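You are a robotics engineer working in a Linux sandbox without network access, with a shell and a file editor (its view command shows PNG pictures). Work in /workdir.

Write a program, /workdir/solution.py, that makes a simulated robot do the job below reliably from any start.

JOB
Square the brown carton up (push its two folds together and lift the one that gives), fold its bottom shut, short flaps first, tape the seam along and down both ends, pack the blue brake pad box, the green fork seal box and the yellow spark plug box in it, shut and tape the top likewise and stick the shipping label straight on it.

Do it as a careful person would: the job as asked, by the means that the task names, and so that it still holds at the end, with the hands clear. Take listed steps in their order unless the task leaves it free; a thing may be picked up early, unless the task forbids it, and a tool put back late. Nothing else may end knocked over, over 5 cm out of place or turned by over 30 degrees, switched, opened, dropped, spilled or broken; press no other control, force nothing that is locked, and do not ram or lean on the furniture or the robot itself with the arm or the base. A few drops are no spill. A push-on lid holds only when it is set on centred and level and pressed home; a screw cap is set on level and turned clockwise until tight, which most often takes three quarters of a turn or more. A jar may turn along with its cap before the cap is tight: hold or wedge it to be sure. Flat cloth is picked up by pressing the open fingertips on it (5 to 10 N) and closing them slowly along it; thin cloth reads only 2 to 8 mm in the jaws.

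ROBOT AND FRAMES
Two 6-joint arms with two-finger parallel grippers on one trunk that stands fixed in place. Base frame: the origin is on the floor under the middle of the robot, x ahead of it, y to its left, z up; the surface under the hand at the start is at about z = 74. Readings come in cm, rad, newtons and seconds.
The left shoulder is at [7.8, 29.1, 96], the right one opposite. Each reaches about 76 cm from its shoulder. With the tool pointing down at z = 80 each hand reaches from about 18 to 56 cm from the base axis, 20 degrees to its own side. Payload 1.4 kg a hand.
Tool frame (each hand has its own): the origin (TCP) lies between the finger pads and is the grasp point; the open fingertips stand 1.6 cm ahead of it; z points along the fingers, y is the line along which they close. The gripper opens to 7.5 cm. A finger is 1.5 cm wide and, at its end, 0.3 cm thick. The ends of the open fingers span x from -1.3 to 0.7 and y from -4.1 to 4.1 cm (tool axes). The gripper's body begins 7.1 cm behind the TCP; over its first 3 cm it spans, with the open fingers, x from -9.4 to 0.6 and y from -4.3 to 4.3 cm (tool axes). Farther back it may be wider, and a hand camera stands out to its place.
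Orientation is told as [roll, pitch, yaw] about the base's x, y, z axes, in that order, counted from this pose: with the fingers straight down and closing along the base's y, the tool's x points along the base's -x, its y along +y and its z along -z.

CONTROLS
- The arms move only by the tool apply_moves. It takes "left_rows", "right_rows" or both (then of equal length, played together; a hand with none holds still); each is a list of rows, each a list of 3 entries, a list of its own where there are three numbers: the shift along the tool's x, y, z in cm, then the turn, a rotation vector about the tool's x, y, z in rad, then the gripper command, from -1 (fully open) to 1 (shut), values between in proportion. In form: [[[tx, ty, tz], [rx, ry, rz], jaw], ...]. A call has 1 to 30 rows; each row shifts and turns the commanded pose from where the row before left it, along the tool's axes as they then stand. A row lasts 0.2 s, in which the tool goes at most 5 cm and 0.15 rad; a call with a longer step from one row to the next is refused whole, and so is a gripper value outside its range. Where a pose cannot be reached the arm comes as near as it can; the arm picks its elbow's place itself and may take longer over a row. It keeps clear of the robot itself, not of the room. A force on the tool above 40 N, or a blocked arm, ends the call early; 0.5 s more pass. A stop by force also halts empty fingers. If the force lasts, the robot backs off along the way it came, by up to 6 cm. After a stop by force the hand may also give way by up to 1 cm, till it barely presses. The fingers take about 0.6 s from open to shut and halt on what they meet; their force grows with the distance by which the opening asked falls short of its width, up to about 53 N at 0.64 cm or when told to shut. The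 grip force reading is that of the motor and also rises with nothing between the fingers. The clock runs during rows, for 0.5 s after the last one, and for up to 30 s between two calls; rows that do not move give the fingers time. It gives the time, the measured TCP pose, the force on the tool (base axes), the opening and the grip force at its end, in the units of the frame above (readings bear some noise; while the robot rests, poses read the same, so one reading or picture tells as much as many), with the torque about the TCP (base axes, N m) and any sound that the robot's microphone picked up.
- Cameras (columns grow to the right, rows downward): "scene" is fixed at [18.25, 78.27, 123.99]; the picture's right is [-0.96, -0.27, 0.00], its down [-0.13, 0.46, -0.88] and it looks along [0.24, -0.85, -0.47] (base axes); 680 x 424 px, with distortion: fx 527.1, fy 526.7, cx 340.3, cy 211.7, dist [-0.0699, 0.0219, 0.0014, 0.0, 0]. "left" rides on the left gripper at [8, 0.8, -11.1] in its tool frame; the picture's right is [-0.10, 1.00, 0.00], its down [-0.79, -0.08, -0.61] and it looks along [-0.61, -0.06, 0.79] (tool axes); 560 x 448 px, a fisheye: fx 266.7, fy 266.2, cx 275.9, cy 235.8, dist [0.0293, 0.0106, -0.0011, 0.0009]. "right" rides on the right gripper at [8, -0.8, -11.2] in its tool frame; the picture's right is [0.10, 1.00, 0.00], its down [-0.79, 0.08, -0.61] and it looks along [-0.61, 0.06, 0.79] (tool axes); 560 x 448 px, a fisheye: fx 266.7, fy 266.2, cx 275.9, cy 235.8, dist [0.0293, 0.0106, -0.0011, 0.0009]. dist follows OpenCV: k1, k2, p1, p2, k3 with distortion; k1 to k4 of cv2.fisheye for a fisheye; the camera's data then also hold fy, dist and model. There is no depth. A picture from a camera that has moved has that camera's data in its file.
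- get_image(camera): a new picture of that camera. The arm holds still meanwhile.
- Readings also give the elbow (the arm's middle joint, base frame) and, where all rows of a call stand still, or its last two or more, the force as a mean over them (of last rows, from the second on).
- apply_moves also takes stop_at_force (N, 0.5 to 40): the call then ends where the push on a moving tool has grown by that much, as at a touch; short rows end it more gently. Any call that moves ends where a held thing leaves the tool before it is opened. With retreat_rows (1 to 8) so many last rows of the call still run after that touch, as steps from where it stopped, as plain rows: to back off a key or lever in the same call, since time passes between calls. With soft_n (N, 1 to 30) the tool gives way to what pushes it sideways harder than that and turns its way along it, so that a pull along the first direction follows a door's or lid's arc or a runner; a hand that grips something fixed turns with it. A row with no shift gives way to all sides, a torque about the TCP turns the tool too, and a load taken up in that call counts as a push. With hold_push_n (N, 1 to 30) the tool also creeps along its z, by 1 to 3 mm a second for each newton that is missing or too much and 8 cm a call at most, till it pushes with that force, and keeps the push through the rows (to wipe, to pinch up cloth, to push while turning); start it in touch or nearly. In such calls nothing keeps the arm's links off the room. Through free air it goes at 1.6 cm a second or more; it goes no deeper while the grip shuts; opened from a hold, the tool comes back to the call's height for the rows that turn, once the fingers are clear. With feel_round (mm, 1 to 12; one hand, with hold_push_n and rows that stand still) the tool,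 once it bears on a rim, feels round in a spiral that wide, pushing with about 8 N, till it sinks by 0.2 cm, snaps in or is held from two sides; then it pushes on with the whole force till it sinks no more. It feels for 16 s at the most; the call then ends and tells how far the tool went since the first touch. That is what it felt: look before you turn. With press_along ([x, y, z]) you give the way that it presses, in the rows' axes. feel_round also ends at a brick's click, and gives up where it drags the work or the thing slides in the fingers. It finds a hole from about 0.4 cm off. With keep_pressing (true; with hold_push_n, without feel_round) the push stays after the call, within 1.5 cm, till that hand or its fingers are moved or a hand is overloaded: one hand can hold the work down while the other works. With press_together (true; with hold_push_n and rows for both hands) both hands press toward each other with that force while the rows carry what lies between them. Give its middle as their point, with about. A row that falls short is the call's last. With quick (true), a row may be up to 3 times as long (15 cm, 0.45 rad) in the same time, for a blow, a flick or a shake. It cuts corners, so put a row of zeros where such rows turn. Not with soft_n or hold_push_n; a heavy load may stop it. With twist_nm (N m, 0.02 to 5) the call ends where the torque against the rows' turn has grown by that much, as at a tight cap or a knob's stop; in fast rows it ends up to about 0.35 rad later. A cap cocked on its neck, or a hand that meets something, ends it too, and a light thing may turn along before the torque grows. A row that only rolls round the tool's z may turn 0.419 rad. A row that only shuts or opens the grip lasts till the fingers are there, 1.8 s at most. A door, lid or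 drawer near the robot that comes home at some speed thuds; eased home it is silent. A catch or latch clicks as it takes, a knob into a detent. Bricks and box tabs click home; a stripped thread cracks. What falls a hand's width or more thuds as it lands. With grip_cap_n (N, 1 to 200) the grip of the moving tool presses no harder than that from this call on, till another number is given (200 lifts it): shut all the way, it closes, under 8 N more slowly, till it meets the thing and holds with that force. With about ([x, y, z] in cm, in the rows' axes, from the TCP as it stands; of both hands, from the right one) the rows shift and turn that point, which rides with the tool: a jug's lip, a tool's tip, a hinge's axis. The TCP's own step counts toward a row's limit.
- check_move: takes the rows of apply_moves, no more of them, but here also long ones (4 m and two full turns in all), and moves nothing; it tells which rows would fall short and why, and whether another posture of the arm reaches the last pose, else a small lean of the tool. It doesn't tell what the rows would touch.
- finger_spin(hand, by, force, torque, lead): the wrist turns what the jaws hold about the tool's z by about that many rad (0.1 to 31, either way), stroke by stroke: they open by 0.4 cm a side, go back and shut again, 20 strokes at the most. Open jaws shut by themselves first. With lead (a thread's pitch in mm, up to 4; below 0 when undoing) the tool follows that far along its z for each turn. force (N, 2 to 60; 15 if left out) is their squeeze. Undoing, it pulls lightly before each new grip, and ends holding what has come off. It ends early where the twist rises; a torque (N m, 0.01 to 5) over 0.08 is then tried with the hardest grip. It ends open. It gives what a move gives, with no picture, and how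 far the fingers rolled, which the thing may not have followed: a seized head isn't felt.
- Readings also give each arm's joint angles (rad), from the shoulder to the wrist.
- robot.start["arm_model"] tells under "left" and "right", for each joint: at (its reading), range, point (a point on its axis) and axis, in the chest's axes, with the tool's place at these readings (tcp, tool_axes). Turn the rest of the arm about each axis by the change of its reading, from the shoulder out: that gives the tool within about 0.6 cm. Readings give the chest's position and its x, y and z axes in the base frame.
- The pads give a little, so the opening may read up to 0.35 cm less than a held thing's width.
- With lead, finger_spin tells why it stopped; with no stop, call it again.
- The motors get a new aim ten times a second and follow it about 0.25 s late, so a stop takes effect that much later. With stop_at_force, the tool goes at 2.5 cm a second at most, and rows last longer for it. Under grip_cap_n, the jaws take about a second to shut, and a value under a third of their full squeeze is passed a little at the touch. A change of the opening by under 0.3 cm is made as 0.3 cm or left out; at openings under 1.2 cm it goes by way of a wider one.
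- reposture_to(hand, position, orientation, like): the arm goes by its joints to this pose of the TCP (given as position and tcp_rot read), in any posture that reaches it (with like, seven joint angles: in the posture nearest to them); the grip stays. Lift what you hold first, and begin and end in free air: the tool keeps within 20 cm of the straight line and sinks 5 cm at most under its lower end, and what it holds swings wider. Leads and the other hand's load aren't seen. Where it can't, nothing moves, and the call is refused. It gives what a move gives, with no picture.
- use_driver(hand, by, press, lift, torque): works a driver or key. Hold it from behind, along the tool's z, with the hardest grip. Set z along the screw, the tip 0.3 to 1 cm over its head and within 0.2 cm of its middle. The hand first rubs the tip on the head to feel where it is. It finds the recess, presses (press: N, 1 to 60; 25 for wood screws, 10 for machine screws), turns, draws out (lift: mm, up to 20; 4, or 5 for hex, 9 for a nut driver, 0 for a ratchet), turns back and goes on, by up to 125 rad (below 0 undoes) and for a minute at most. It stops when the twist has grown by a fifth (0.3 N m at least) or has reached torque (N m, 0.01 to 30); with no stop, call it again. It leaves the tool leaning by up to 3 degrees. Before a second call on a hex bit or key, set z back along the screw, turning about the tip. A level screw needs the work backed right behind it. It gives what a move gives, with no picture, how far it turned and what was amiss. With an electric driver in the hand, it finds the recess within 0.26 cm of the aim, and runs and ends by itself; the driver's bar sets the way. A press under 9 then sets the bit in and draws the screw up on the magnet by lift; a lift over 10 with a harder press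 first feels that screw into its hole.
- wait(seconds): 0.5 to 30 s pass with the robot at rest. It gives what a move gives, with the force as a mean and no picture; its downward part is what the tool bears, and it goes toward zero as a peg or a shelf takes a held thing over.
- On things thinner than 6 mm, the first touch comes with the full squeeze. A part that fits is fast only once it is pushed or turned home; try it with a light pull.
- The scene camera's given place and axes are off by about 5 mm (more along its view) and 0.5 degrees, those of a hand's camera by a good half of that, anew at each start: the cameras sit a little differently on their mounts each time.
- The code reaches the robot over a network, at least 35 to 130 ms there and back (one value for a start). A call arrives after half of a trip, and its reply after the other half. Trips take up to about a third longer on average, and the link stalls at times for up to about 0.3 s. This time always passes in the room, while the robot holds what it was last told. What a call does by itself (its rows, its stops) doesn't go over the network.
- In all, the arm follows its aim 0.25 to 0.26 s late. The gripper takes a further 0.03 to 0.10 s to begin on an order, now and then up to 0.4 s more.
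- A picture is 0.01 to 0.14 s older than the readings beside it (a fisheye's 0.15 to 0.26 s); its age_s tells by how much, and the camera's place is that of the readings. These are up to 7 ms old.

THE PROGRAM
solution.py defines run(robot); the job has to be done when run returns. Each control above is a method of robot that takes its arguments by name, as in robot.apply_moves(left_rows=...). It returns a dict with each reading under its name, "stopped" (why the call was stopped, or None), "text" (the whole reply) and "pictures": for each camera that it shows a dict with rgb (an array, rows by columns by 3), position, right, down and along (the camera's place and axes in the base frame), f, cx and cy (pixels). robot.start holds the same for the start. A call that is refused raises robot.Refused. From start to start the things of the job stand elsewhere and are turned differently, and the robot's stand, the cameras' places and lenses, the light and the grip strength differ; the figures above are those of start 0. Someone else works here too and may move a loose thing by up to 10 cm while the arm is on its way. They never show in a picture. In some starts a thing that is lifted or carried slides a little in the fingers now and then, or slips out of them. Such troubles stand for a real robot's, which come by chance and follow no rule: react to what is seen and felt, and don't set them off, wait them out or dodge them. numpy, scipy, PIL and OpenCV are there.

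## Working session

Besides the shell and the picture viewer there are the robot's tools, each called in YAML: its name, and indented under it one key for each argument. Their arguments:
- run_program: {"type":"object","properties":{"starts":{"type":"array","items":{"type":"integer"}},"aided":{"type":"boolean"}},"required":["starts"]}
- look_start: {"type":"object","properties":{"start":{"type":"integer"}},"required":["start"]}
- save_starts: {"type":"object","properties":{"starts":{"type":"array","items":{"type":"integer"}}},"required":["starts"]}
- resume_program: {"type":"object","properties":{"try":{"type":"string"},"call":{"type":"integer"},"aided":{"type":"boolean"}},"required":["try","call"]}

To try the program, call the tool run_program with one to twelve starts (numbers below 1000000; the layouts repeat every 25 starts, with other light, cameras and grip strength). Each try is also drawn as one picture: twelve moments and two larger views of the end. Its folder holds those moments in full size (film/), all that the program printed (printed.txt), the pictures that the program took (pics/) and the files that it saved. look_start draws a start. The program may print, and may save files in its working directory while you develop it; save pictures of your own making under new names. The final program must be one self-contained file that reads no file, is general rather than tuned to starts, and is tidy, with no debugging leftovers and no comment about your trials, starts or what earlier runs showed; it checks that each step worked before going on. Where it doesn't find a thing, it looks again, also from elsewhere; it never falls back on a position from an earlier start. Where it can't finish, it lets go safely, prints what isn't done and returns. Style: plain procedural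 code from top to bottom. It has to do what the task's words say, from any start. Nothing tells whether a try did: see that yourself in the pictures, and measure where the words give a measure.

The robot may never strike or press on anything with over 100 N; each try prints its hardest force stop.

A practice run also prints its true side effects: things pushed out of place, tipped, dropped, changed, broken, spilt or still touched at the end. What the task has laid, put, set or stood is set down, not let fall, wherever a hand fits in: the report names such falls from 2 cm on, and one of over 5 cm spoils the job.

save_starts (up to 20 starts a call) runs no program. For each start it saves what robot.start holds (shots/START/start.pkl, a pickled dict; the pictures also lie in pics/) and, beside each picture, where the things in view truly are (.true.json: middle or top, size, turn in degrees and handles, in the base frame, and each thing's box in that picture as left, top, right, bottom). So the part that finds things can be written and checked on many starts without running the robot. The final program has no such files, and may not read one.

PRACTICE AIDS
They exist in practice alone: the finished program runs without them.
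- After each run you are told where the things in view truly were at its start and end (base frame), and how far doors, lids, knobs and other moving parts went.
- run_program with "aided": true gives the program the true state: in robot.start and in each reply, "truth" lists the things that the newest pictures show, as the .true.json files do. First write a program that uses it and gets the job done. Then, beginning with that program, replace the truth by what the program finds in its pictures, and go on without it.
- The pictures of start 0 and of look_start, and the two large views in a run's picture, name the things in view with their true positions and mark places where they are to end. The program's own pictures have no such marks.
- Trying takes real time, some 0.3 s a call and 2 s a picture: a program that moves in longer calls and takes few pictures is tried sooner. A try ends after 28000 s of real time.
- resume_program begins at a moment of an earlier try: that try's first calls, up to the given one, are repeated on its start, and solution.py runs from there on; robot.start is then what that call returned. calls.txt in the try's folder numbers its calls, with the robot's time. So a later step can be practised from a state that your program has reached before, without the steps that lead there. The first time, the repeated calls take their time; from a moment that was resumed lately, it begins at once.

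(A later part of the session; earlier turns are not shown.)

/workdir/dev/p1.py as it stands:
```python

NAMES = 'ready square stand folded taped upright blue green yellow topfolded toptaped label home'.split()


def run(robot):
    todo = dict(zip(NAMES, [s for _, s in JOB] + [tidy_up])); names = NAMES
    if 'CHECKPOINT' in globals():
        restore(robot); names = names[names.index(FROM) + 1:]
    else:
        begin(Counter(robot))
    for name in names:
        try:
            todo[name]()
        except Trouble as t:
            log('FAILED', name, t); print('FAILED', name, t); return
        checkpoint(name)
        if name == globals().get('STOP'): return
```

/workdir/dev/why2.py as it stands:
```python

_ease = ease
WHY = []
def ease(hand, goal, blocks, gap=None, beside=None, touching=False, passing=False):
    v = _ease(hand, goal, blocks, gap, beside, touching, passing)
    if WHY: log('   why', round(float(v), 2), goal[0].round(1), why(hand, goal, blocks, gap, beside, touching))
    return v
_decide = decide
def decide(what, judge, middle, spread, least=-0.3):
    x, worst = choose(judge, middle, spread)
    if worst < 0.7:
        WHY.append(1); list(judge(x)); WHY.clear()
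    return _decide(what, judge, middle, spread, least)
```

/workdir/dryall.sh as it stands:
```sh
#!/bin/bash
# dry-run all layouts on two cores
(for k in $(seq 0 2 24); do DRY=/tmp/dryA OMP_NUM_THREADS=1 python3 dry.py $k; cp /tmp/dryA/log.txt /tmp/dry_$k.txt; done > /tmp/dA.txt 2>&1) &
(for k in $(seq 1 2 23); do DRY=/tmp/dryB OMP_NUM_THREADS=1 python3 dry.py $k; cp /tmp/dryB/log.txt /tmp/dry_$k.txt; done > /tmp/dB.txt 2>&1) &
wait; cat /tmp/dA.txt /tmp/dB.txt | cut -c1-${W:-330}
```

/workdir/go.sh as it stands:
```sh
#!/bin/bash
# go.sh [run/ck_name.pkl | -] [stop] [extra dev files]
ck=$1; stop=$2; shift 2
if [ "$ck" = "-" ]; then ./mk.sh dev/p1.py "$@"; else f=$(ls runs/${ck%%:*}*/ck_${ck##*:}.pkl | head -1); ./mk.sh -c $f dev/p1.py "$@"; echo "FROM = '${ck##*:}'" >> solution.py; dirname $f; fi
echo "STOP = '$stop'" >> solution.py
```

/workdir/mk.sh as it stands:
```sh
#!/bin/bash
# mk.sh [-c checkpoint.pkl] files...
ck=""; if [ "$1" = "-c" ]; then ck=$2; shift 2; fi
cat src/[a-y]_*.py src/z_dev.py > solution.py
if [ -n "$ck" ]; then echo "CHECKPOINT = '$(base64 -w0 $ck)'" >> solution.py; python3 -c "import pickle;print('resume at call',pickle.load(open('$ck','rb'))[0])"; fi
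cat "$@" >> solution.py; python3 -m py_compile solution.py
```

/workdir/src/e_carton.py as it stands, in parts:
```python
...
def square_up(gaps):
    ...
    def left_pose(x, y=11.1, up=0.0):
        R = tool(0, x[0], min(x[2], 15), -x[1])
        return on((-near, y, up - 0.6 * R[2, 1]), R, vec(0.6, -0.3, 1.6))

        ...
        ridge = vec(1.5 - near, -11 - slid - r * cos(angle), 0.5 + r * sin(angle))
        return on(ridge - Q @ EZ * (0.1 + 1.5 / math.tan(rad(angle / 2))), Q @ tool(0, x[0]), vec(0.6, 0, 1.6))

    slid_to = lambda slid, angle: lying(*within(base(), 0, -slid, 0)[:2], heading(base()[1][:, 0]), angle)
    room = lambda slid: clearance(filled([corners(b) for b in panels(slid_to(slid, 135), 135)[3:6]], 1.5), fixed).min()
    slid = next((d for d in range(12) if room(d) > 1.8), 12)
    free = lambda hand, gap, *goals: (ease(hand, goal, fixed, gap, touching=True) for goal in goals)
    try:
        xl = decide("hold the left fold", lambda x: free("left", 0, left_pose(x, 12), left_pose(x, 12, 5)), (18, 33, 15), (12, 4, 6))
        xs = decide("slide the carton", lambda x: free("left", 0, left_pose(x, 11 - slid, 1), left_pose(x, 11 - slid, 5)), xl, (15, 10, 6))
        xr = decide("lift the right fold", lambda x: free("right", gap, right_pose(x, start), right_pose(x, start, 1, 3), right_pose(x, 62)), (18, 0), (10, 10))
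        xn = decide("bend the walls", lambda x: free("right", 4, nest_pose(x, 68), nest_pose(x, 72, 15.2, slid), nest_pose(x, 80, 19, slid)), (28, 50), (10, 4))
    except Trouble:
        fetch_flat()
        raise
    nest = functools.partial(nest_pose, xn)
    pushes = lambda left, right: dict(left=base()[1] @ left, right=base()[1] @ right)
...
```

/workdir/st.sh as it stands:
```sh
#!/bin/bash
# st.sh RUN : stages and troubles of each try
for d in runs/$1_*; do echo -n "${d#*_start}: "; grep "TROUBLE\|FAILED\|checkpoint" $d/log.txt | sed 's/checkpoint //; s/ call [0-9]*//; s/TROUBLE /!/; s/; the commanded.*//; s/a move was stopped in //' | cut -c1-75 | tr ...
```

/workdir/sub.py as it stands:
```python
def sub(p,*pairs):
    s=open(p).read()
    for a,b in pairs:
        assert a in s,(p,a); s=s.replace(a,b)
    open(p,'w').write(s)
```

View /workdir/runs/103_start5/pics/000_scene.png

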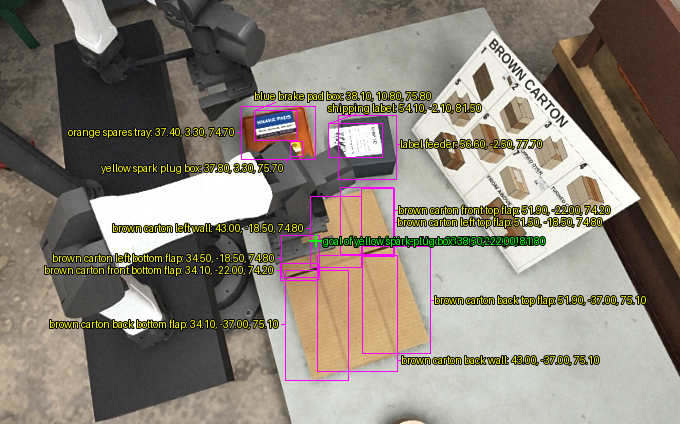

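```bash
cd /workdir && python3 - <<'EOF'
from sub import sub
sub('src/e_carton.py',
("""lambda x: free("left", 0, left_pose(x, 12), left_pose(x, 12, 5)), (18, 33, 15), (12, 4, 6))""",
"""lambda x: (e + 0.5 for e in free("left", 0, left_pose(x, 12), left_pose(x, 12, 5))), (18, 33, 15), (12, 4, 6))"""))
EOF
./go.sh - square dev/why.py dev/why2.py; W=200 ./dryall.sh; grep -h "decide hold" /tmp/dry_{5,2,6,10}.txt;  ./go.sh - square
```

```text
0 ok 48 cpu 2 []
2 ok 49 cpu 4 []
4 ok 49 cpu 4 []
6 ok 49 cpu 4 ['decide lift the right fold [34.91 -6.5 ] 0.29']
8 ok 48 cpu 3 []
10 ok 49 cpu 4 []
12 ok 48 cpu 2 []
14 ok 48 cpu 3 []
16 ok 49 cpu 2 []
18 ok 49 cpu 2 []
20 ok 49 cpu 2 []
22 ok 48 cpu 2 []
24 ok 49 cpu 3 []
1 ok 49 cpu 2 []
3 ok 49 cpu 3 []
5 ok 49 cpu 3 []
7 ok 49 cpu 3 []
9 ok 49 cpu 2 []
11 ok 49 cpu 3 []
13 ok 49 cpu 2 []
15 ok 49 cpu 3 []
17 ok 49 cpu 4 []
19 ok 49 cpu 3 []
21 ok 49 cpu 3 []
23 ok 49 cpu 2 []
decide hold the left fold [10.16 19.44  4.67] 1.0
decide hold the left fold [11.41 19.64 14.78] 1.0
decide hold the left fold [15.24 31.68 14.72] 1.0
decide hold the left fold [14.94 31.79 14.62] 1.0
```

run_program:
  starts: [302,305,306,304,310,317]
  aided: true

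```text
start 302: the program ran to its end; ended at 254 s after 140 calls; force stops 0; side effects: none; picture: runs/104_start302/film.png
truly, at the start (base frame, cm): brown carton middle [52.4, -21.5, 74.2], turned -89.0 degrees; blue brake pad box middle [45.4, 11.7, 75.8], turned 9.0 degrees; brown carton inside top [47.9, -21.6, 81.8], turned -89.0 degrees; green fork seal box middle [47.5, -3.1, 75.7], turned 8.0 degrees; yellow spark plug box middle [47.0, 4.3, 75.7], turned 11.0 degrees; shipping label middle [63.3, -2.6, 81.5], turned -87.0 degrees; brown carton front bottom flap middle [43.5, -21.7, 74.2], turned to 0.0 degrees (shut 90.0, open 0.0); brown carton left bottom flap middle [43.8, -18.2, 74.8], turned to 0.0 degrees (shut 90.0, open 0.0); brown carton back bottom flap middle [43.7, -36.7, 75.1], turned to 0.0 degrees (shut 90.0, open 0.0); brown carton right bottom flap middle [44.2, -40.2, 74.4], turned to -0.0 degrees (shut 90.0, open 0.0); brown carton left wall middle [52.3, -18.0, 74.8], turned to 2.0 degrees (shut 90.0, open 0.0); brown carton back wall middle [52.6, -36.5, 75.1], turned to 178.0 degrees (shut 90.0, open 0.0); brown carton right wall middle [52.7, -40.0, 74.4], turned to 2.0 degrees (shut 90.0, open 0.0); brown carton left top flap middle [60.8, -17.9, 74.8], turned to 0.0 degrees (shut 90.0, open 0.0); brown carton front top flap middle [61.2, -21.4, 74.2], turned to 0.0 degrees (shut 90.0, open 0.0); brown carton back top flap middle [61.5, -36.3, 75.1], turned to 0.0 degrees (shut 90.0, open 0.0)
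truly, at the end (base frame, cm): brown carton middle [53.0, -30.5, 74.2], turned -83.0 degrees; blue brake pad box middle [45.4, 11.7, 75.8], turned 9.0 degrees; brown carton inside top [48.5, -31.0, 81.8], turned -83.0 degrees; green fork seal box middle [47.5, -3.1, 75.7], turned 8.0 degrees; yellow spark plug box middle [47.0, 4.3, 75.7], turned 11.0 degrees; shipping label middle [63.3, -2.6, 81.5], turned -87.0 degrees; brown carton back bottom flap middle [44.1, -30.9, 89.5], turned to 0.0 degrees (shut 90.0, open 0.0); brown carton back wall middle [52.9, -29.9, 89.5], turned to 87.7 degrees (shut 90.0, open 0.0); brown carton left bottom flap middle [43.2, -20.0, 81.9], turned to -0.0 degrees (shut 90.0, open 0.0); brown carton right bottom flap middle [45.8, -42.3, 81.9], turned to -0.0 degrees (shut 90.0, open 0.0); brown carton left wall middle [51.6, -19.1, 81.9], turned to 92.3 degrees (shut 90.0, open 0.0); brown carton right wall middle [54.2, -41.3, 81.9], turned to 92.3 degrees (shut 90.0, open 0.0); brown carton front bottom flap middle [44.1, -31.5, 74.3], turned to 1.3 degrees (shut 90.0, open 0.0); brown carton back top flap middle [61.7, -28.8, 89.5], turned to 0.0 degrees (shut 90.0, open 0.0); brown carton left top flap middle [60.1, -18.1, 81.9], turned to -0.0 degrees (shut 90.0, open 0.0); brown carton right top flap middle [62.6, -40.3, 81.9], turned to -0.0 degrees (shut 90.0, open 0.0)
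truly, parts that move: brown carton front bottom flap turns from 90 (shut) to 0 (open) degrees: 0 at the start, 0 to 1.4 on the way, 1.3 at the end; brown carton left bottom flap turns from 90 (shut) to 0 (open) degrees: 0 at the start, 0 to 0 on the way, -0 at the end; brown carton back bottom flap turns from 90 (shut) to 0 (open) degrees: 0 at the start, 0 to 0 on the way, 0 at the end; brown carton right bottom flap turns from 90 (shut) to 0 (open) degrees: -0 at the start, -0 to -0 on the way, -0 at the end; brown carton left wall turns from 90 (shut) to 0 (open) degrees: 2 at the start, 2 to 135 on the way, 92.3 at the end; brown carton back wall turns from 90 (shut) to 0 (open) degrees: 178 at the start, 45 to 178 on the way, 87.7 at the end; brown carton right wall turns from 90 (shut) to 0 (open) degrees: 2 at the start, 2 to 135 on the way, 92.3 at the end; brown carton left top flap turns from 90 (shut) to 0 (open) degrees: 0 at the start, 0 to 0 on the way, -0 at the end

start 305: the program ran to its end; ended at 242 s after 141 calls; force stops 0; side effects: none; picture: runs/104_start305/film.png
truly, at the start (base frame, cm): brown carton middle [43.0, -22.0, 74.2], turned -90.0 degrees; blue brake pad box middle [38.1, 10.8, 75.8], turned -5.0 degrees; brown carton inside top [38.5, -22.0, 81.8], turned -90.0 degrees; green fork seal box middle [36.4, -4.0, 75.7], turned -6.0 degrees; yellow spark plug box middle [37.8, 3.3, 75.7], turned -4.0 degrees; shipping label middle [54.1, -2.1, 81.5], turned -100.0 degrees; brown carton front bottom flap middle [34.1, -22.0, 74.2], turned to 0.0 degrees (shut 90.0, open 0.0); brown carton left bottom flap middle [34.5, -18.5, 74.8], turned to 0.0 degrees (shut 90.0, open 0.0); brown carton back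 bottom flap middle [34.1, -37.0, 75.1], turned to 0.0 degrees (shut 90.0, open 0.0); brown carton left wall middle [43.0, -18.5, 74.8], turned to 2.0 degrees (shut 90.0, open 0.0); brown carton right bottom flap middle [34.5, -40.5, 74.4], turned to -0.0 degrees (shut 90.0, open 0.0); brown carton back wall middle [43.0, -37.0, 75.1], turned to 178.0 degrees (shut 90.0, open 0.0); brown carton right wall middle [43.0, -40.5, 74.4], turned to 2.0 degrees (shut 90.0, open 0.0); brown carton left top flap middle [51.5, -18.5, 74.8], turned to 0.0 degrees (shut 90.0, open 0.0); brown carton front top flap middle [51.9, -22.0, 74.2], turned to 0.0 degrees (shut 90.0, open 0.0); brown carton back top flap middle [51.9, -37.0, 75.1], turned to 0.0 degrees (shut 90.0, open 0.0)
truly, at the end (base frame, cm): brown carton middle [43.1, -30.0, 74.2], turned -86.0 degrees; blue brake pad box middle [38.1, 10.8, 75.8], turned -5.0 degrees; brown carton inside top [38.6, -30.2, 81.8], turned -86.0 degrees; green fork seal box middle [36.4, -4.0, 75.7], turned -6.0 degrees; yellow spark plug box middle [37.8, 3.3, 75.7], turned -4.0 degrees; shipping label middle [54.1, -2.1, 81.5], turned -100.0 degrees; brown carton back bottom flap middle [34.2, -29.9, 89.5], turned to 0.0 degrees (shut 90.0, open 0.0); brown carton left bottom flap middle [33.9, -19.0, 81.9], turned to -0.0 degrees (shut 90.0, open 0.0); brown carton back wall middle [43.1, -29.3, 89.5], turned to 87.7 degrees (shut 90.0, open 0.0); brown carton left wall middle [42.4, -18.5, 81.9], turned to 92.3 degrees (shut 90.0, open 0.0); brown carton right bottom flap middle [35.3, -41.3, 81.9], turned to -0.0 degrees (shut 90.0, open 0.0); brown carton left top flap middle [50.9, -18.0, 81.9], turned to -0.0 degrees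 (shut 90.0, open 0.0); brown carton right wall middle [43.8, -40.8, 81.9], turned to 92.3 degrees (shut 90.0, open 0.0); brown carton back top flap middle [51.9, -28.8, 89.5], turned to 0.0 degrees (shut 90.0, open 0.0); brown carton front bottom flap middle [34.2, -30.5, 74.3], turned to 1.2 degrees (shut 90.0, open 0.0); orange spares tray middle [37.4, 3.3, 74.7], turned -95.0 degrees
truly, parts that move: brown carton front bottom flap turns from 90 (shut) to 0 (open) degrees: 0 at the start, 0 to 1.2 on the way, 1.2 at the end; brown carton left bottom flap turns from 90 (shut) to 0 (open) degrees: 0 at the start, 0 to 0 on the way, -0 at the end; brown carton back bottom flap turns from 90 (shut) to 0 (open) degrees: 0 at the start, 0 to 0 on the way, 0 at the end; brown carton left wall turns from 90 (shut) to 0 (open) degrees: 2 at the start, 2 to 135 on the way, 92.3 at the end; brown carton right bottom flap turns from 90 (shut) to 0 (open) degrees: -0 at the start, -0 to -0 on the way, -0 at the end; brown carton back wall turns from 90 (shut) to 0 (open) degrees: 178 at the start, 45 to 178 on the way, 87.7 at the end; brown carton right wall turns from 90 (shut) to 0 (open) degrees: 2 at the start, 2 to 135 on the way, 92.3 at the end; brown carton left top flap turns from 90 (shut) to 0 (open) degrees: 0 at the start, 0 to 0 on the way, -0 at the end

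start 306: the program ran to its end; ended at 248 s after 143 calls; force stops 0; side effects: none; picture: runs/104_start306/film.png
truly, at the start (base frame, cm): brown carton middle [53.0, -27.0, 74.2], turned -90.0 degrees; blue brake pad box middle [49.1, 8.9, 75.8], turned -16.0 degrees; brown carton inside top [48.5, -27.0, 81.8], turned -90.0 degrees; green fork seal box middle [44.8, -5.4, 75.7], turned -17.0 degrees; yellow spark plug box middle [47.4, 1.6, 75.7], turned -14.0 degrees; shipping label middle [63.3, -4.3, 81.5], turned -91.0 degrees; brown carton left bottom flap middle [44.5, -23.5, 74.8], turned to 0.0 degrees (shut 90.0, open 0.0); brown carton front bottom flap middle [44.1, -27.0, 74.2], turned to 0.0 degrees (shut 90.0, open 0.0); brown carton back bottom flap middle [44.1, -42.0, 75.1], turned to 0.0 degrees (shut 90.0, open 0.0); brown carton left wall middle [53.0, -23.5, 74.8], turned to 2.0 degrees (shut 90.0, open 0.0); brown carton right bottom flap middle [44.5, -45.5, 74.4], turned to -0.0 degrees (shut 90.0, open 0.0); brown carton back wall middle [53.0, -42.0, 75.1], turned to 178.0 degrees (shut 90.0, open 0.0); brown carton left top flap middle [61.5, -23.5, 74.8], turned to 0.0 degrees (shut 90.0, open 0.0); orange spares tray middle [47.0, 1.7, 74.7], turned -106.0 degrees; brown carton right wall middle [53.0, -45.5, 74.4], turned to 2.0 degrees (shut 90.0, open 0.0); brown carton front top flap middle [61.9, -27.0, 74.2], turned to 0.0 degrees (shut 90.0, open 0.0)
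truly, at the end (base frame, cm): brown carton middle [53.3, -32.0, 74.2], turned -85.0 degrees; blue brake pad box middle [49.1, 8.9, 75.8], turned -16.0 degrees; brown carton inside top [48.9, -32.5, 81.8], turned -85.0 degrees; green fork seal box middle [44.8, -5.4, 75.7], turned -17.0 degrees; yellow spark plug box middle [47.4, 1.6, 75.7], turned -14.0 degrees; shipping label middle [63.3, -4.3, 81.5], turned -91.0 degrees; brown carton back bottom flap middle [44.5, -32.8, 89.5], turned to 0.0 degrees (shut 90.0, open 0.0); brown carton back wall middle [53.3, -31.9, 89.5], turned to 89.5 degrees (shut 90.0, open 0.0); brown carton left bottom flap middle [43.8, -21.7, 81.9], turned to -0.0 degrees (shut 90.0, open 0.0); brown carton right bottom flap middle [45.9, -43.9, 81.9], turned to -0.0 degrees (shut 90.0, open 0.0); brown carton left wall middle [52.3, -20.8, 81.9], turned to 90.5 degrees (shut 90.0, open 0.0); brown carton right wall middle [54.4, -43.1, 81.9], turned to 90.5 degrees (shut 90.0, open 0.0); brown carton back top flap middle [62.2, -31.1, 89.5], turned to 0.0 degrees (shut 90.0, open 0.0); brown carton front bottom flap middle [44.5, -32.9, 74.3], turned to 1.3 degrees (shut 90.0, open 0.0); brown carton left top flap middle [60.7, -20.0, 81.9], turned to -0.0 degrees (shut 90.0, open 0.0); brown carton right top flap middle [62.9, -42.3, 81.9], turned to -0.0 degrees (shut 90.0, open 0.0)
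truly, parts that move: brown carton left bottom flap turns from 90 (shut) to 0 (open) degrees: 0 at the start, 0 to 0 on the way, -0 at the end; brown carton front bottom flap turns from 90 (shut) to 0 (open) degrees: 0 at the start, 0 to 1.7 on the way, 1.3 at the end; brown carton back bottom flap turns from 90 (shut) to 0 (open) degrees: 0 at the start, 0 to 0 on the way, 0 at the end; brown carton left wall turns from 90 (shut) to 0 (open) degrees: 2 at the start, 2 to 133.9 on the way, 90.5 at the end; brown carton right bottom flap turns from 90 (shut) to 0 (open) degrees: -0 at the start, -0 to -0 on the way, -0 at the end; brown carton back wall turns from 90 (shut) to 0 (open) degrees: 178 at the start, 46.1 to 178 on the way, 89.5 at the end; brown carton left top flap turns from 90 (shut) to 0 (open) degrees: 0 at the start, 0 to 0 on the way, -0 at the end; brown carton right wall turns from 90 (shut) to 0 (open) degrees: 2 at the start, 2 to 133.9 on the way, 90.5 at the end

start 304: the program ran to its end; ended at 253 s after 139 calls; force stops 0; side effects: none; picture: runs/104_start304/film.png
truly, at the start (base frame, cm): brown carton middle [53.0, -22.0, 74.2], turned -90.0 degrees; blue brake pad box middle [54.3, 11.0, 75.8], turned -93.0 degrees; brown carton inside top [48.5, -22.0, 81.8], turned -90.0 degrees; green fork seal box middle [39.4, 12.0, 75.7], turned -94.0 degrees; yellow spark plug box middle [46.8, 11.0, 75.7], turned -91.0 degrees; shipping label middle [64.4, -3.4, 81.5], turned -88.0 degrees; brown carton front bottom flap middle [44.1, -22.0, 74.2], turned to 0.0 degrees (shut 90.0, open 0.0); brown carton left bottom flap middle [44.5, -18.5, 74.8], turned to 0.0 degrees (shut 90.0, open 0.0); brown carton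 back bottom flap middle [44.1, -37.0, 75.1], turned to 0.0 degrees (shut 90.0, open 0.0); brown carton left wall middle [53.0, -18.5, 74.8], turned to 2.0 degrees (shut 90.0, open 0.0); brown carton right bottom flap middle [44.5, -40.5, 74.4], turned to -0.0 degrees (shut 90.0, open 0.0); brown carton back wall middle [53.0, -37.0, 75.1], turned to 178.0 degrees (shut 90.0, open 0.0); brown carton right wall middle [53.0, -40.5, 74.4], turned to 2.0 degrees (shut 90.0, open 0.0); brown carton left top flap middle [61.5, -18.5, 74.8], turned to 0.0 degrees (shut 90.0, open 0.0); brown carton front top flap middle [61.9, -22.0, 74.2], turned to 0.0 degrees (shut 90.0, open 0.0); brown carton back top flap middle [61.9, -37.0, 75.1], turned to 0.0 degrees (shut 90.0, open 0.0)
truly, at the end (base frame, cm): brown carton middle [53.0, -30.7, 74.2], turned -86.0 degrees; blue brake pad box middle [54.3, 11.0, 75.8], turned -93.0 degrees; brown carton inside top [48.5, -31.0, 81.8], turned -86.0 degrees; green fork seal box middle [39.4, 12.0, 75.7], turned -94.0 degrees; yellow spark plug box middle [46.8, 11.0, 75.7], turned -91.0 degrees; shipping label middle [64.4, -3.4, 81.5], turned -88.0 degrees; brown carton back bottom flap middle [44.1, -31.8, 89.5], turned to 0.0 degrees (shut 90.0, open 0.0); brown carton back wall middle [53.0, -31.1, 89.5], turned to 91.8 degrees (shut 90.0, open 0.0); brown carton left bottom flap middle [43.7, -20.4, 81.9], turned to 0.0 degrees (shut 90.0, open 0.0); brown carton right bottom flap middle [45.3, -42.7, 81.8], turned to -0.0 degrees (shut 90.0, open 0.0); brown carton left wall middle [52.2, -19.8, 81.9], turned to 88.2 degrees (shut 90.0, open 0.0); brown carton right wall middle [53.8, -42.1, 81.9], turned to 88.2 degrees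 (shut 90.0, open 0.0); brown carton back top flap middle [61.9, -30.5, 89.5], turned to 0.0 degrees (shut 90.0, open 0.0); brown carton front bottom flap middle [44.1, -31.4, 74.3], turned to 1.3 degrees (shut 90.0, open 0.0); brown carton left top flap middle [60.6, -19.2, 81.9], turned to 0.0 degrees (shut 90.0, open 0.0); brown carton right top flap middle [62.3, -41.5, 81.8], turned to -0.0 degrees (shut 90.0, open 0.0)
truly, parts that move: brown carton front bottom flap turns from 90 (shut) to 0 (open) degrees: 0 at the start, 0 to 1.4 on the way, 1.3 at the end; brown carton left bottom flap turns from 90 (shut) to 0 (open) degrees: 0 at the start, 0 to 0 on the way, 0 at the end; brown carton back bottom flap turns from 90 (shut) to 0 (open) degrees: 0 at the start, 0 to 0 on the way, 0 at the end; brown carton left wall turns from 90 (shut) to 0 (open) degrees: 2 at the start, 2 to 132.4 on the way, 88.2 at the end; brown carton right bottom flap turns from 90 (shut) to 0 (open) degrees: -0 at the start, -0 to -0 on the way, -0 at the end; brown carton back wall turns from 90 (shut) to 0 (open) degrees: 178 at the start, 47.6 to 178 on the way, 91.8 at the end; brown carton right wall turns from 90 (shut) to 0 (open) degrees: 2 at the start, 2 to 132.4 on the way, 88.2 at the end; brown carton left top flap turns from 90 (shut) to 0 (open) degrees: 0 at the start, 0 to 0 on the way, 0 at the end

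start 310: the program ran to its end; ended at 250 s after 142 calls; force stops 0; side effects: none; picture: runs/104_start310/film.png
truly, at the start (base frame, cm): blue brake pad box middle [40.3, 12.7, 75.8], turned 3.0 degrees; brown carton inside top [43.1, -22.4, 81.8], turned -90.0 degrees; green fork seal box middle [40.8, -2.2, 75.7], turned 2.0 degrees; yellow spark plug box middle [41.1, 5.3, 75.7], turned 4.0 degrees; shipping label middle [58.3, 1.6, 81.5], turned -75.0 degrees; brown carton left bottom flap middle [39.0, -18.9, 74.8], turned to 0.0 degrees (shut 90.0, open 0.0); brown carton front bottom flap middle [38.7, -22.4, 74.2], turned to 0.0 degrees (shut 90.0, open 0.0); brown carton back bottom flap middle [38.7, -37.4, 75.1], turned to 0.0 degrees (shut 90.0, open 0.0); brown carton left wall middle [47.5, -18.9, 74.8], turned to 2.0 degrees (shut 90.0, open 0.0); orange spares tray middle [40.7, 5.2, 74.7], turned -87.0 degrees; brown carton right bottom flap middle [39.1, -40.9, 74.4], turned to -0.0 degrees (shut 90.0, open 0.0); brown carton back wall middle [47.6, -37.4, 75.1], turned to 178.0 degrees (shut 90.0, open 0.0); brown carton right wall middle [47.6, -40.9, 74.4], turned to 2.0 degrees (shut 90.0, open 0.0); brown carton left top flap middle [56.0, -18.9, 74.8], turned to 0.0 degrees (shut 90.0, open 0.0); brown carton front top flap middle [56.4, -22.4, 74.2], turned to 0.0 degrees (shut 90.0, open 0.0); brown carton back top flap middle [56.5, -37.4, 75.1], turned to 0.0 degrees (shut 90.0, open 0.0)
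truly, at the end (base frame, cm): brown carton middle [47.7, -26.2, 74.2], turned -85.0 degrees; blue brake pad box middle [40.3, 12.7, 75.8], turned 3.0 degrees; brown carton inside top [43.2, -26.6, 81.8], turned -85.0 degrees; green fork seal box middle [40.8, -2.2, 75.7], turned 2.0 degrees; yellow spark plug box middle [41.1, 5.3, 75.7], turned 4.0 degrees; shipping label middle [58.3, 1.6, 81.5], turned -75.0 degrees; brown carton back bottom flap middle [38.8, -27.2, 89.5], turned to 0.0 degrees (shut 90.0, open 0.0); brown carton left bottom flap middle [38.3, -15.9, 81.9], turned to 0.0 degrees (shut 90.0, open 0.0); brown carton left wall middle [46.8, -15.2, 81.9], turned to 88.9 degrees (shut 90.0, open 0.0); brown carton back wall middle [47.7, -26.5, 89.5], turned to 91.1 degrees (shut 90.0, open 0.0); brown carton left top flap middle [55.2, -14.5, 81.9], turned to 0.0 degrees (shut 90.0, open 0.0); brown carton right bottom flap middle [40.1, -38.2, 81.8], turned to -0.0 degrees (shut 90.0, open 0.0); brown carton front bottom flap middle [38.8, -26.9, 74.3], turned to 1.3 degrees (shut 90.0, open 0.0); brown carton back top flap middle [56.5, -25.7, 89.5], turned to 0.0 degrees (shut 90.0, open 0.0); orange spares tray middle [40.7, 5.2, 74.7], turned -87.0 degrees; brown carton right wall middle [48.6, -37.5, 81.9], turned to 88.9 degrees (shut 90.0, open 0.0)
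truly, parts that move: brown carton left bottom flap turns from 90 (shut) to 0 (open) degrees: 0 at the start, 0 to 0 on the way, 0 at the end; brown carton front bottom flap turns from 90 (shut) to 0 (open) degrees: 0 at the start, 0 to 1.3 on the way, 1.3 at the end; brown carton back bottom flap turns from 90 (shut) to 0 (open) degrees: 0 at the start, 0 to 0 on the way, 0 at the end; brown carton left wall turns from 90 (shut) to 0 (open) degrees: 2 at the start, 2 to 132.9 on the way, 88.9 at the end; brown carton right bottom flap turns from 90 (shut) to 0 (open) degrees: -0 at the start, -0 to -0 on the way, -0 at the end; brown carton back wall turns from 90 (shut) to 0 (open) degrees: 178 at the start, 47.1 to 178 on the way, 91.1 at the end; brown carton right wall turns from 90 (shut) to 0 (open) degrees: 2 at the start, 2 to 132.9 on the way, 88.9 at the end; brown carton left top flap turns from 90 (shut) to 0 (open) degrees: 0 at the start, 0 to 0 on the way, 0 at the end

start 317: the program ran to its end; ended at 244 s after 143 calls; force stops 0; side effects: none; picture: runs/104_start317/film.png
truly, at the start (base frame, cm): brown carton middle [48.0, -27.0, 74.2], turned -90.0 degrees; blue brake pad box middle [50.1, 11.2, 75.8], turned -90.0 degrees; brown carton inside top [43.5, -27.0, 81.8], turned -90.0 degrees; green fork seal box middle [35.2, 11.5, 75.7], turned -91.0 degrees; yellow spark plug box middle [42.6, 10.8, 75.7], turned -89.0 degrees; shipping label middle [57.9, -7.0, 81.5], turned -89.0 degrees; brown carton left bottom flap middle [39.5, -23.5, 74.8], turned to 0.0 degrees (shut 90.0, open 0.0); brown carton front bottom flap middle [39.1, -27.0, 74.2], turned to 0.0 degrees (shut 90.0, open 0.0); brown carton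 left wall middle [48.0, -23.5, 74.8], turned to 2.0 degrees (shut 90.0, open 0.0); brown carton back bottom flap middle [39.1, -42.0, 75.1], turned to 0.0 degrees (shut 90.0, open 0.0); brown carton right bottom flap middle [39.5, -45.5, 74.4], turned to -0.0 degrees (shut 90.0, open 0.0); brown carton back wall middle [48.0, -42.0, 75.1], turned to 178.0 degrees (shut 90.0, open 0.0); brown carton left top flap middle [56.5, -23.5, 74.8], turned to 0.0 degrees (shut 90.0, open 0.0); brown carton right wall middle [48.0, -45.5, 74.4], turned to 2.0 degrees (shut 90.0, open 0.0); brown carton front top flap middle [56.9, -27.0, 74.2], turned to 0.0 degrees (shut 90.0, open 0.0); orange spares tray middle [42.6, 11.2, 74.7], turned -180.0 degrees
truly, at the end (base frame, cm): brown carton middle [48.5, -34.9, 74.2], turned -85.0 degrees; blue brake pad box middle [50.1, 11.2, 75.8], turned -90.0 degrees; brown carton inside top [44.1, -35.3, 81.8], turned -85.0 degrees; green fork seal box middle [35.2, 11.5, 75.7], turned -91.0 degrees; yellow spark plug box middle [42.6, 10.8, 75.7], turned -89.0 degrees; shipping label middle [57.9, -7.0, 81.5], turned -89.0 degrees; brown carton back bottom flap middle [39.6, -35.1, 89.5], turned to 0.0 degrees (shut 90.0, open 0.0); brown carton back wall middle [48.5, -34.3, 89.5], turned to 87.7 degrees (shut 90.0, open 0.0); brown carton left bottom flap middle [39.0, -24.2, 81.9], turned to -0.0 degrees (shut 90.0, open 0.0); brown carton right bottom flap middle [41.1, -46.5, 81.9], turned to -0.0 degrees (shut 90.0, open 0.0); brown carton left wall middle [47.5, -23.4, 81.9], turned to 92.3 degrees (shut 90.0, open 0.0); brown carton right wall middle [49.5, -45.7, 81.9], turned to 92.3 degrees (shut 90.0, open 0.0); brown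 carton back top flap middle [57.3, -33.4, 89.5], turned to 0.0 degrees (shut 90.0, open 0.0); brown carton front bottom flap middle [39.7, -35.7, 74.3], turned to 1.3 degrees (shut 90.0, open 0.0); brown carton left top flap middle [55.9, -22.7, 81.9], turned to -0.0 degrees (shut 90.0, open 0.0); brown carton right top flap middle [58.0, -44.9, 81.9], turned to -0.0 degrees (shut 90.0, open 0.0)
truly, parts that move: brown carton left bottom flap turns from 90 (shut) to 0 (open) degrees: 0 at the start, 0 to 0 on the way, -0 at the end; brown carton front bottom flap turns from 90 (shut) to 0 (open) degrees: 0 at the start, 0 to 1.5 on the way, 1.3 at the end; brown carton left wall turns from 90 (shut) to 0 (open) degrees: 2 at the start, 2 to 135 on the way, 92.3 at the end; brown carton back bottom flap turns from 90 (shut) to 0 (open) degrees: 0 at the start, 0 to 0 on the way, 0 at the end; brown carton right bottom flap turns from 90 (shut) to 0 (open) degrees: -0 at the start, -0 to -0 on the way, -0 at the end; brown carton back wall turns from 90 (shut) to 0 (open) degrees: 178 at the start, 45 to 178 on the way, 87.7 at the end; brown carton left top flap turns from 90 (shut) to 0 (open) degrees: 0 at the start, 0 to 0 on the way, -0 at the end; brown carton right wall turns from 90 (shut) to 0 (open) degrees: 2 at the start, 2 to 135 on the way, 92.3 at the end
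```

```bash
cd /workdir; ./st.sh 104; grep -h "^span" runs/104_*/log.txt; cat src/f_flaps.py
```

```text
302: ready;square;
304: ready;square;
305: ready;square;
306: ready;square;
310: ready;square;
317: ready;square;
span 1.4844786090331397
span 1.7230164996434425
span 1.4854736584339392
span 1.1568840115898738
span 2.066484533692801
span 1.797103245076137


# ---------------------------------------------------------------- folding the flaps

def hinge(flap):
    """The middle of an upper flap's hinge, and the direction into the carton there."""
    c, A, s = panels(STAND, *S.shape)[3 * flap]
    return c + s[0] * EZ, A[:, 2]


def carton_with(angles):
    return panels(S.place, *with_flaps(S.shape, angles))


def note_flaps(angles):
    note_carton(S.place, with_flaps(S.shape, angles))


def on_short_flap(flap, r, angle):
    """The place on a short flap at r from its hinge, a little toward the robot from its middle."""
    middle, inward = hinge(flap)
    return middle + r * (inward * sin(angle) + EZ * cos(angle)) - 3 * EX


def straddle(angle):
    return np.interp(angle, (12, 75, 90, 123, 135, 152), (1.5, 7.2, 7.2, 6.4, 3.8, 2.1))


def plan_astride(flap, keys, blocks_at, beside_at=None):
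    """The right hand's route, by the angle of a short flap, with one fingertip on that flap and the other outside its wall."""
    inward = hinge(flap)[1]
    left = np.sign(inward[1])

    def pose_at(x, angle):
        lean = np.clip(x[1], np.interp(angle, (60, 123), (-15, 5)), 20)
        R = tool(heading(left * inward) - np.interp(angle, (30, 70), (102, 90)), x[0] + np.interp(angle, (-15, 50), (10, 0)), 0, left * lean)
        tip = on_short_flap(flap, np.interp(angle, (50, 90, 123, 135, 152), (5.8, 5.2, 5.7, 4.5, 3.6)), angle)
        return world(at(tip, R, TIP + left * straddle(angle) / 2 * EY))

    return plan("fold a short flap", "right", pose_at, keys, blocks_at, straddle, [(10, 12)], (12, 8), beside_at)


def crimp(route, limit):
    """Take a short flap down into the carton and pinch it toward its wall, so that it springs back to about level."""
    for angle in (106, 123, 135, limit):
        move(v=0.6, n=4, right=route(angle), gap=dict(right=straddle(angle)), push=dict(right=-2.3 * EZ), lenient=2); th('k%d' % angle)
        if norm(miss("right")) > 2.2:
            raise Trouble("a short flap does not give")
    rest(10)


def uncrimp(route):
    move(n=5, right=route(123), gap=dict(right=straddle(123)), push=dict(right=np.zeros(3)), lenient=2)
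    move(v=1, right=route(90), gap=dict(right=straddle(90)), lenient=2)
    move(v=1, right=shifted(route(90), 4 * EZ)); th('free')


def push_short_flaps(limit, low=125):
    """Push both short flaps over at once, so that the carton is pushed neither away nor askew, and crimp the right one."""
    to_work((LEFT, NEAR, RIGHT))
    flaps, start, fixed = dict(left=LEFT, right=RIGHT), S.shape[2], surroundings("carton")
    blocks_at = lambda angle: fixed + carton_with({LEFT: np.clip(angle, 0, low), RIGHT: max(angle, 0)})

    def left_pose(x, angle):
        out = EZ * sin(angle) - hinge(LEFT)[1] * cos(angle)
        place = on_short_flap(LEFT, np.interp(angle, (0, 60, 120), (5.4, 6, 5.5)), angle) + out * BOARD / 2
        return world(fingertips(place, out, tool(x[0] - 90, x[1] + np.interp(angle, (0, 60, 128), (82, 55, 38)), x[2])))

    routes = dict(left=plan("fold a short flap", "left", left_pose, (low, 100, 70, 50, 30, -15), blocks_at, lambda angle: 0,
                            [(0, 0, 0), (0, 0, 70), (0, 0, -70)], (12, 8, 35), lambda angle: None))
    routes["right"] = plan_astride(RIGHT, (limit, 123, 90, 65, 40, -15), blocks_at, lambda angle: figure("left", routes["left"](min(angle, low)), 0))
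    bent_to = lambda hand, t: t + start[flaps[hand]] * np.clip(1 - t / low, 0, 1)

    def bend(a, b, *hands):
        forces = {h: 3.0 * (way(*hinge(flaps[h])[1]) * cos(bent_to(h, b)) - EZ * sin(bent_to(h, b))) for h in hands}
        paths = {h: [routes[h](bent_to(h, t)) for t in np.linspace(a, b, int((b - a) / 4) + 2)[1:]] for h in hands}
        play(paths, forces, {h: straddle(bent_to(h, b)) for h in hands if h == "right"}, lenient=1); th('a%d' % b)
        if any(miss(h) @ unit(forces[h]) < -2.5 or norm(miss(h)) > 3.5 for h in hands):
            raise Trouble("a short flap does not give")
        note_flaps({flaps[h]: max(start[flaps[h]], 0.58 * bent_to(h, b)) for h in hands})

    approach("right", routes["right"](bent_to("right", -15)), straddle(bent_to("right", -15)), TIP + 2 * EY)
    approach("left", routes["left"](bent_to("left", -15)), 0)
    confirm()
    for a, b in itertools.pairwise((-15, 0, 12, 30, 52, 75, 90)):
        bend(a, b, *HANDS)
    bend(90, low, "left")
    crimp(routes["right"], limit)
    play(dict(left=[routes["left"](t) for t in np.linspace(low, 45, 14)[1:]]), dict(left=np.zeros(3)))
    uncrimp(routes["right"])
    note_flaps({RIGHT: 92})
    survey((LEFT, RIGHT))
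    if min(S.shape[2][LEFT], S.shape[2][RIGHT]) < 52:
        raise Trouble("a short flap has sprung back")


def crimp_left_flap(limit):
    to_work()
    travel("left", PARK["left"])
    fixed = surroundings("carton")
    route = plan_astride(LEFT, (limit, 123, 90), lambda angle: fixed + carton_with({LEFT: angle}))
    approach("right", shifted(route(90), 4 * EZ), straddle(90), TIP - 3 * EY)
    confirm()
    move(v=0.6, right=route(90), push=dict(right=-2.3 * EZ)); th('a90')
    crimp(route, limit)
    uncrimp(route)
    note_flaps({LEFT: 92})


def crease(flap, limit=84):
    """Pinch a long flap's left end and turn it about its hinge, bearing down on the carton meanwhile."""
    to_work((FAR, NEAR))
    start = S.shape[2][flap]
    if start > 36:
        return

    def pose_at(x, angle, back=0.0):
        middle, inward = hinge(flap)
        return world(swung(at(middle + x[1] * EY + x[2] * EZ, tool(-90, x[0]), back * EZ), middle, np.cross(EZ, inward), angle))

    fixed, blocks = surroundings("carton"), S.room["carton"]
    c, A, s = blocks[3 * (2 - flap) + 2]

    def judge(x):
        yield min(10.6 - x[1], x[1] - 9.2, 6.7 - x[2], x[2] - 4.0) * 2
        for angle, back in ((limit, 0), (60, 0), (start, 4.5), (start, 0), (40, 0), (47, 4.5)):
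            near = fixed + [(c, A, s + (1, 0.4, 0.3))] + (blocks[::3] if angle < 70 else [])
            yield 2 * ease("left", pose_at(x, angle, back), near, 3.0 if back else 0.3, touching=True)

    x = decide("crease a long flap", judge, (76, 9.9, 5.4), (12, 0.4, 0.6), -0.6)
    make_room("left", pose_at(x, start), pose_at(x, limit))
    approach("left", pose_at(x, start, 4.5), 3.5)
    confirm()
    move(v=1, left=pose_at(x, start))
    settle("left")
    if not shut("left", 200, 0.1, 0.8):
        raise Trouble("a long flap is not between the fingers")
    p, R = S.aim["left"]
    S.push["left"] = (np.zeros(3), R.T @ (world((hinge(flap)[0] + x[1] * EY, R))[0] - p))
    stay("left", push=dict(left=bearable("left", (p, R), -6 * EZ, 4.5))); th('pinch', ['left'])
    for a, b in itertools.pairwise(np.linspace(start, limit, 6)):
        play(dict(left=[pose_at(x, t) for t in np.linspace(a, b, 6)[1:]]), lenient=2); th('a%d' % b, ['left'])
        if miss("left")[2] > 1.4:
            break
    rest(8)
    play(dict(left=[pose_at(x, t) for t in np.linspace(b, 47, 8)[1:]]), dict(left=S.push["left"][0] / 2), lenient=1); th('back', ['left'])
    stay("left", push=dict(left=np.zeros(3))); th('light', ['left'])
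    stay("left", gap=dict(left=3.0))
    move(v=1, left=pose_at(x, 47, 4.5)); th('free', ['left'])
    note_flaps({flap: 46})
    survey(loose=(FAR, NEAR))
    if S.shape[2][flap] < 36:
        raise Trouble("a long flap has sprung back")


def fold_flaps(limit):
    attempt(push_short_flaps, limit)
    attempt(crimp_left_flap, limit)
    attempt(crease, NEAR)
    attempt(crease, FAR)
```

```bash
cd /workdir && rm -rf src_104 && cp -r src src_104 && ./go.sh - home && W=200 ./dryall.sh
```

```text
Still running in the background as job /tmp/bash_jobs.1000/0591a943127c (pid 14895).
```

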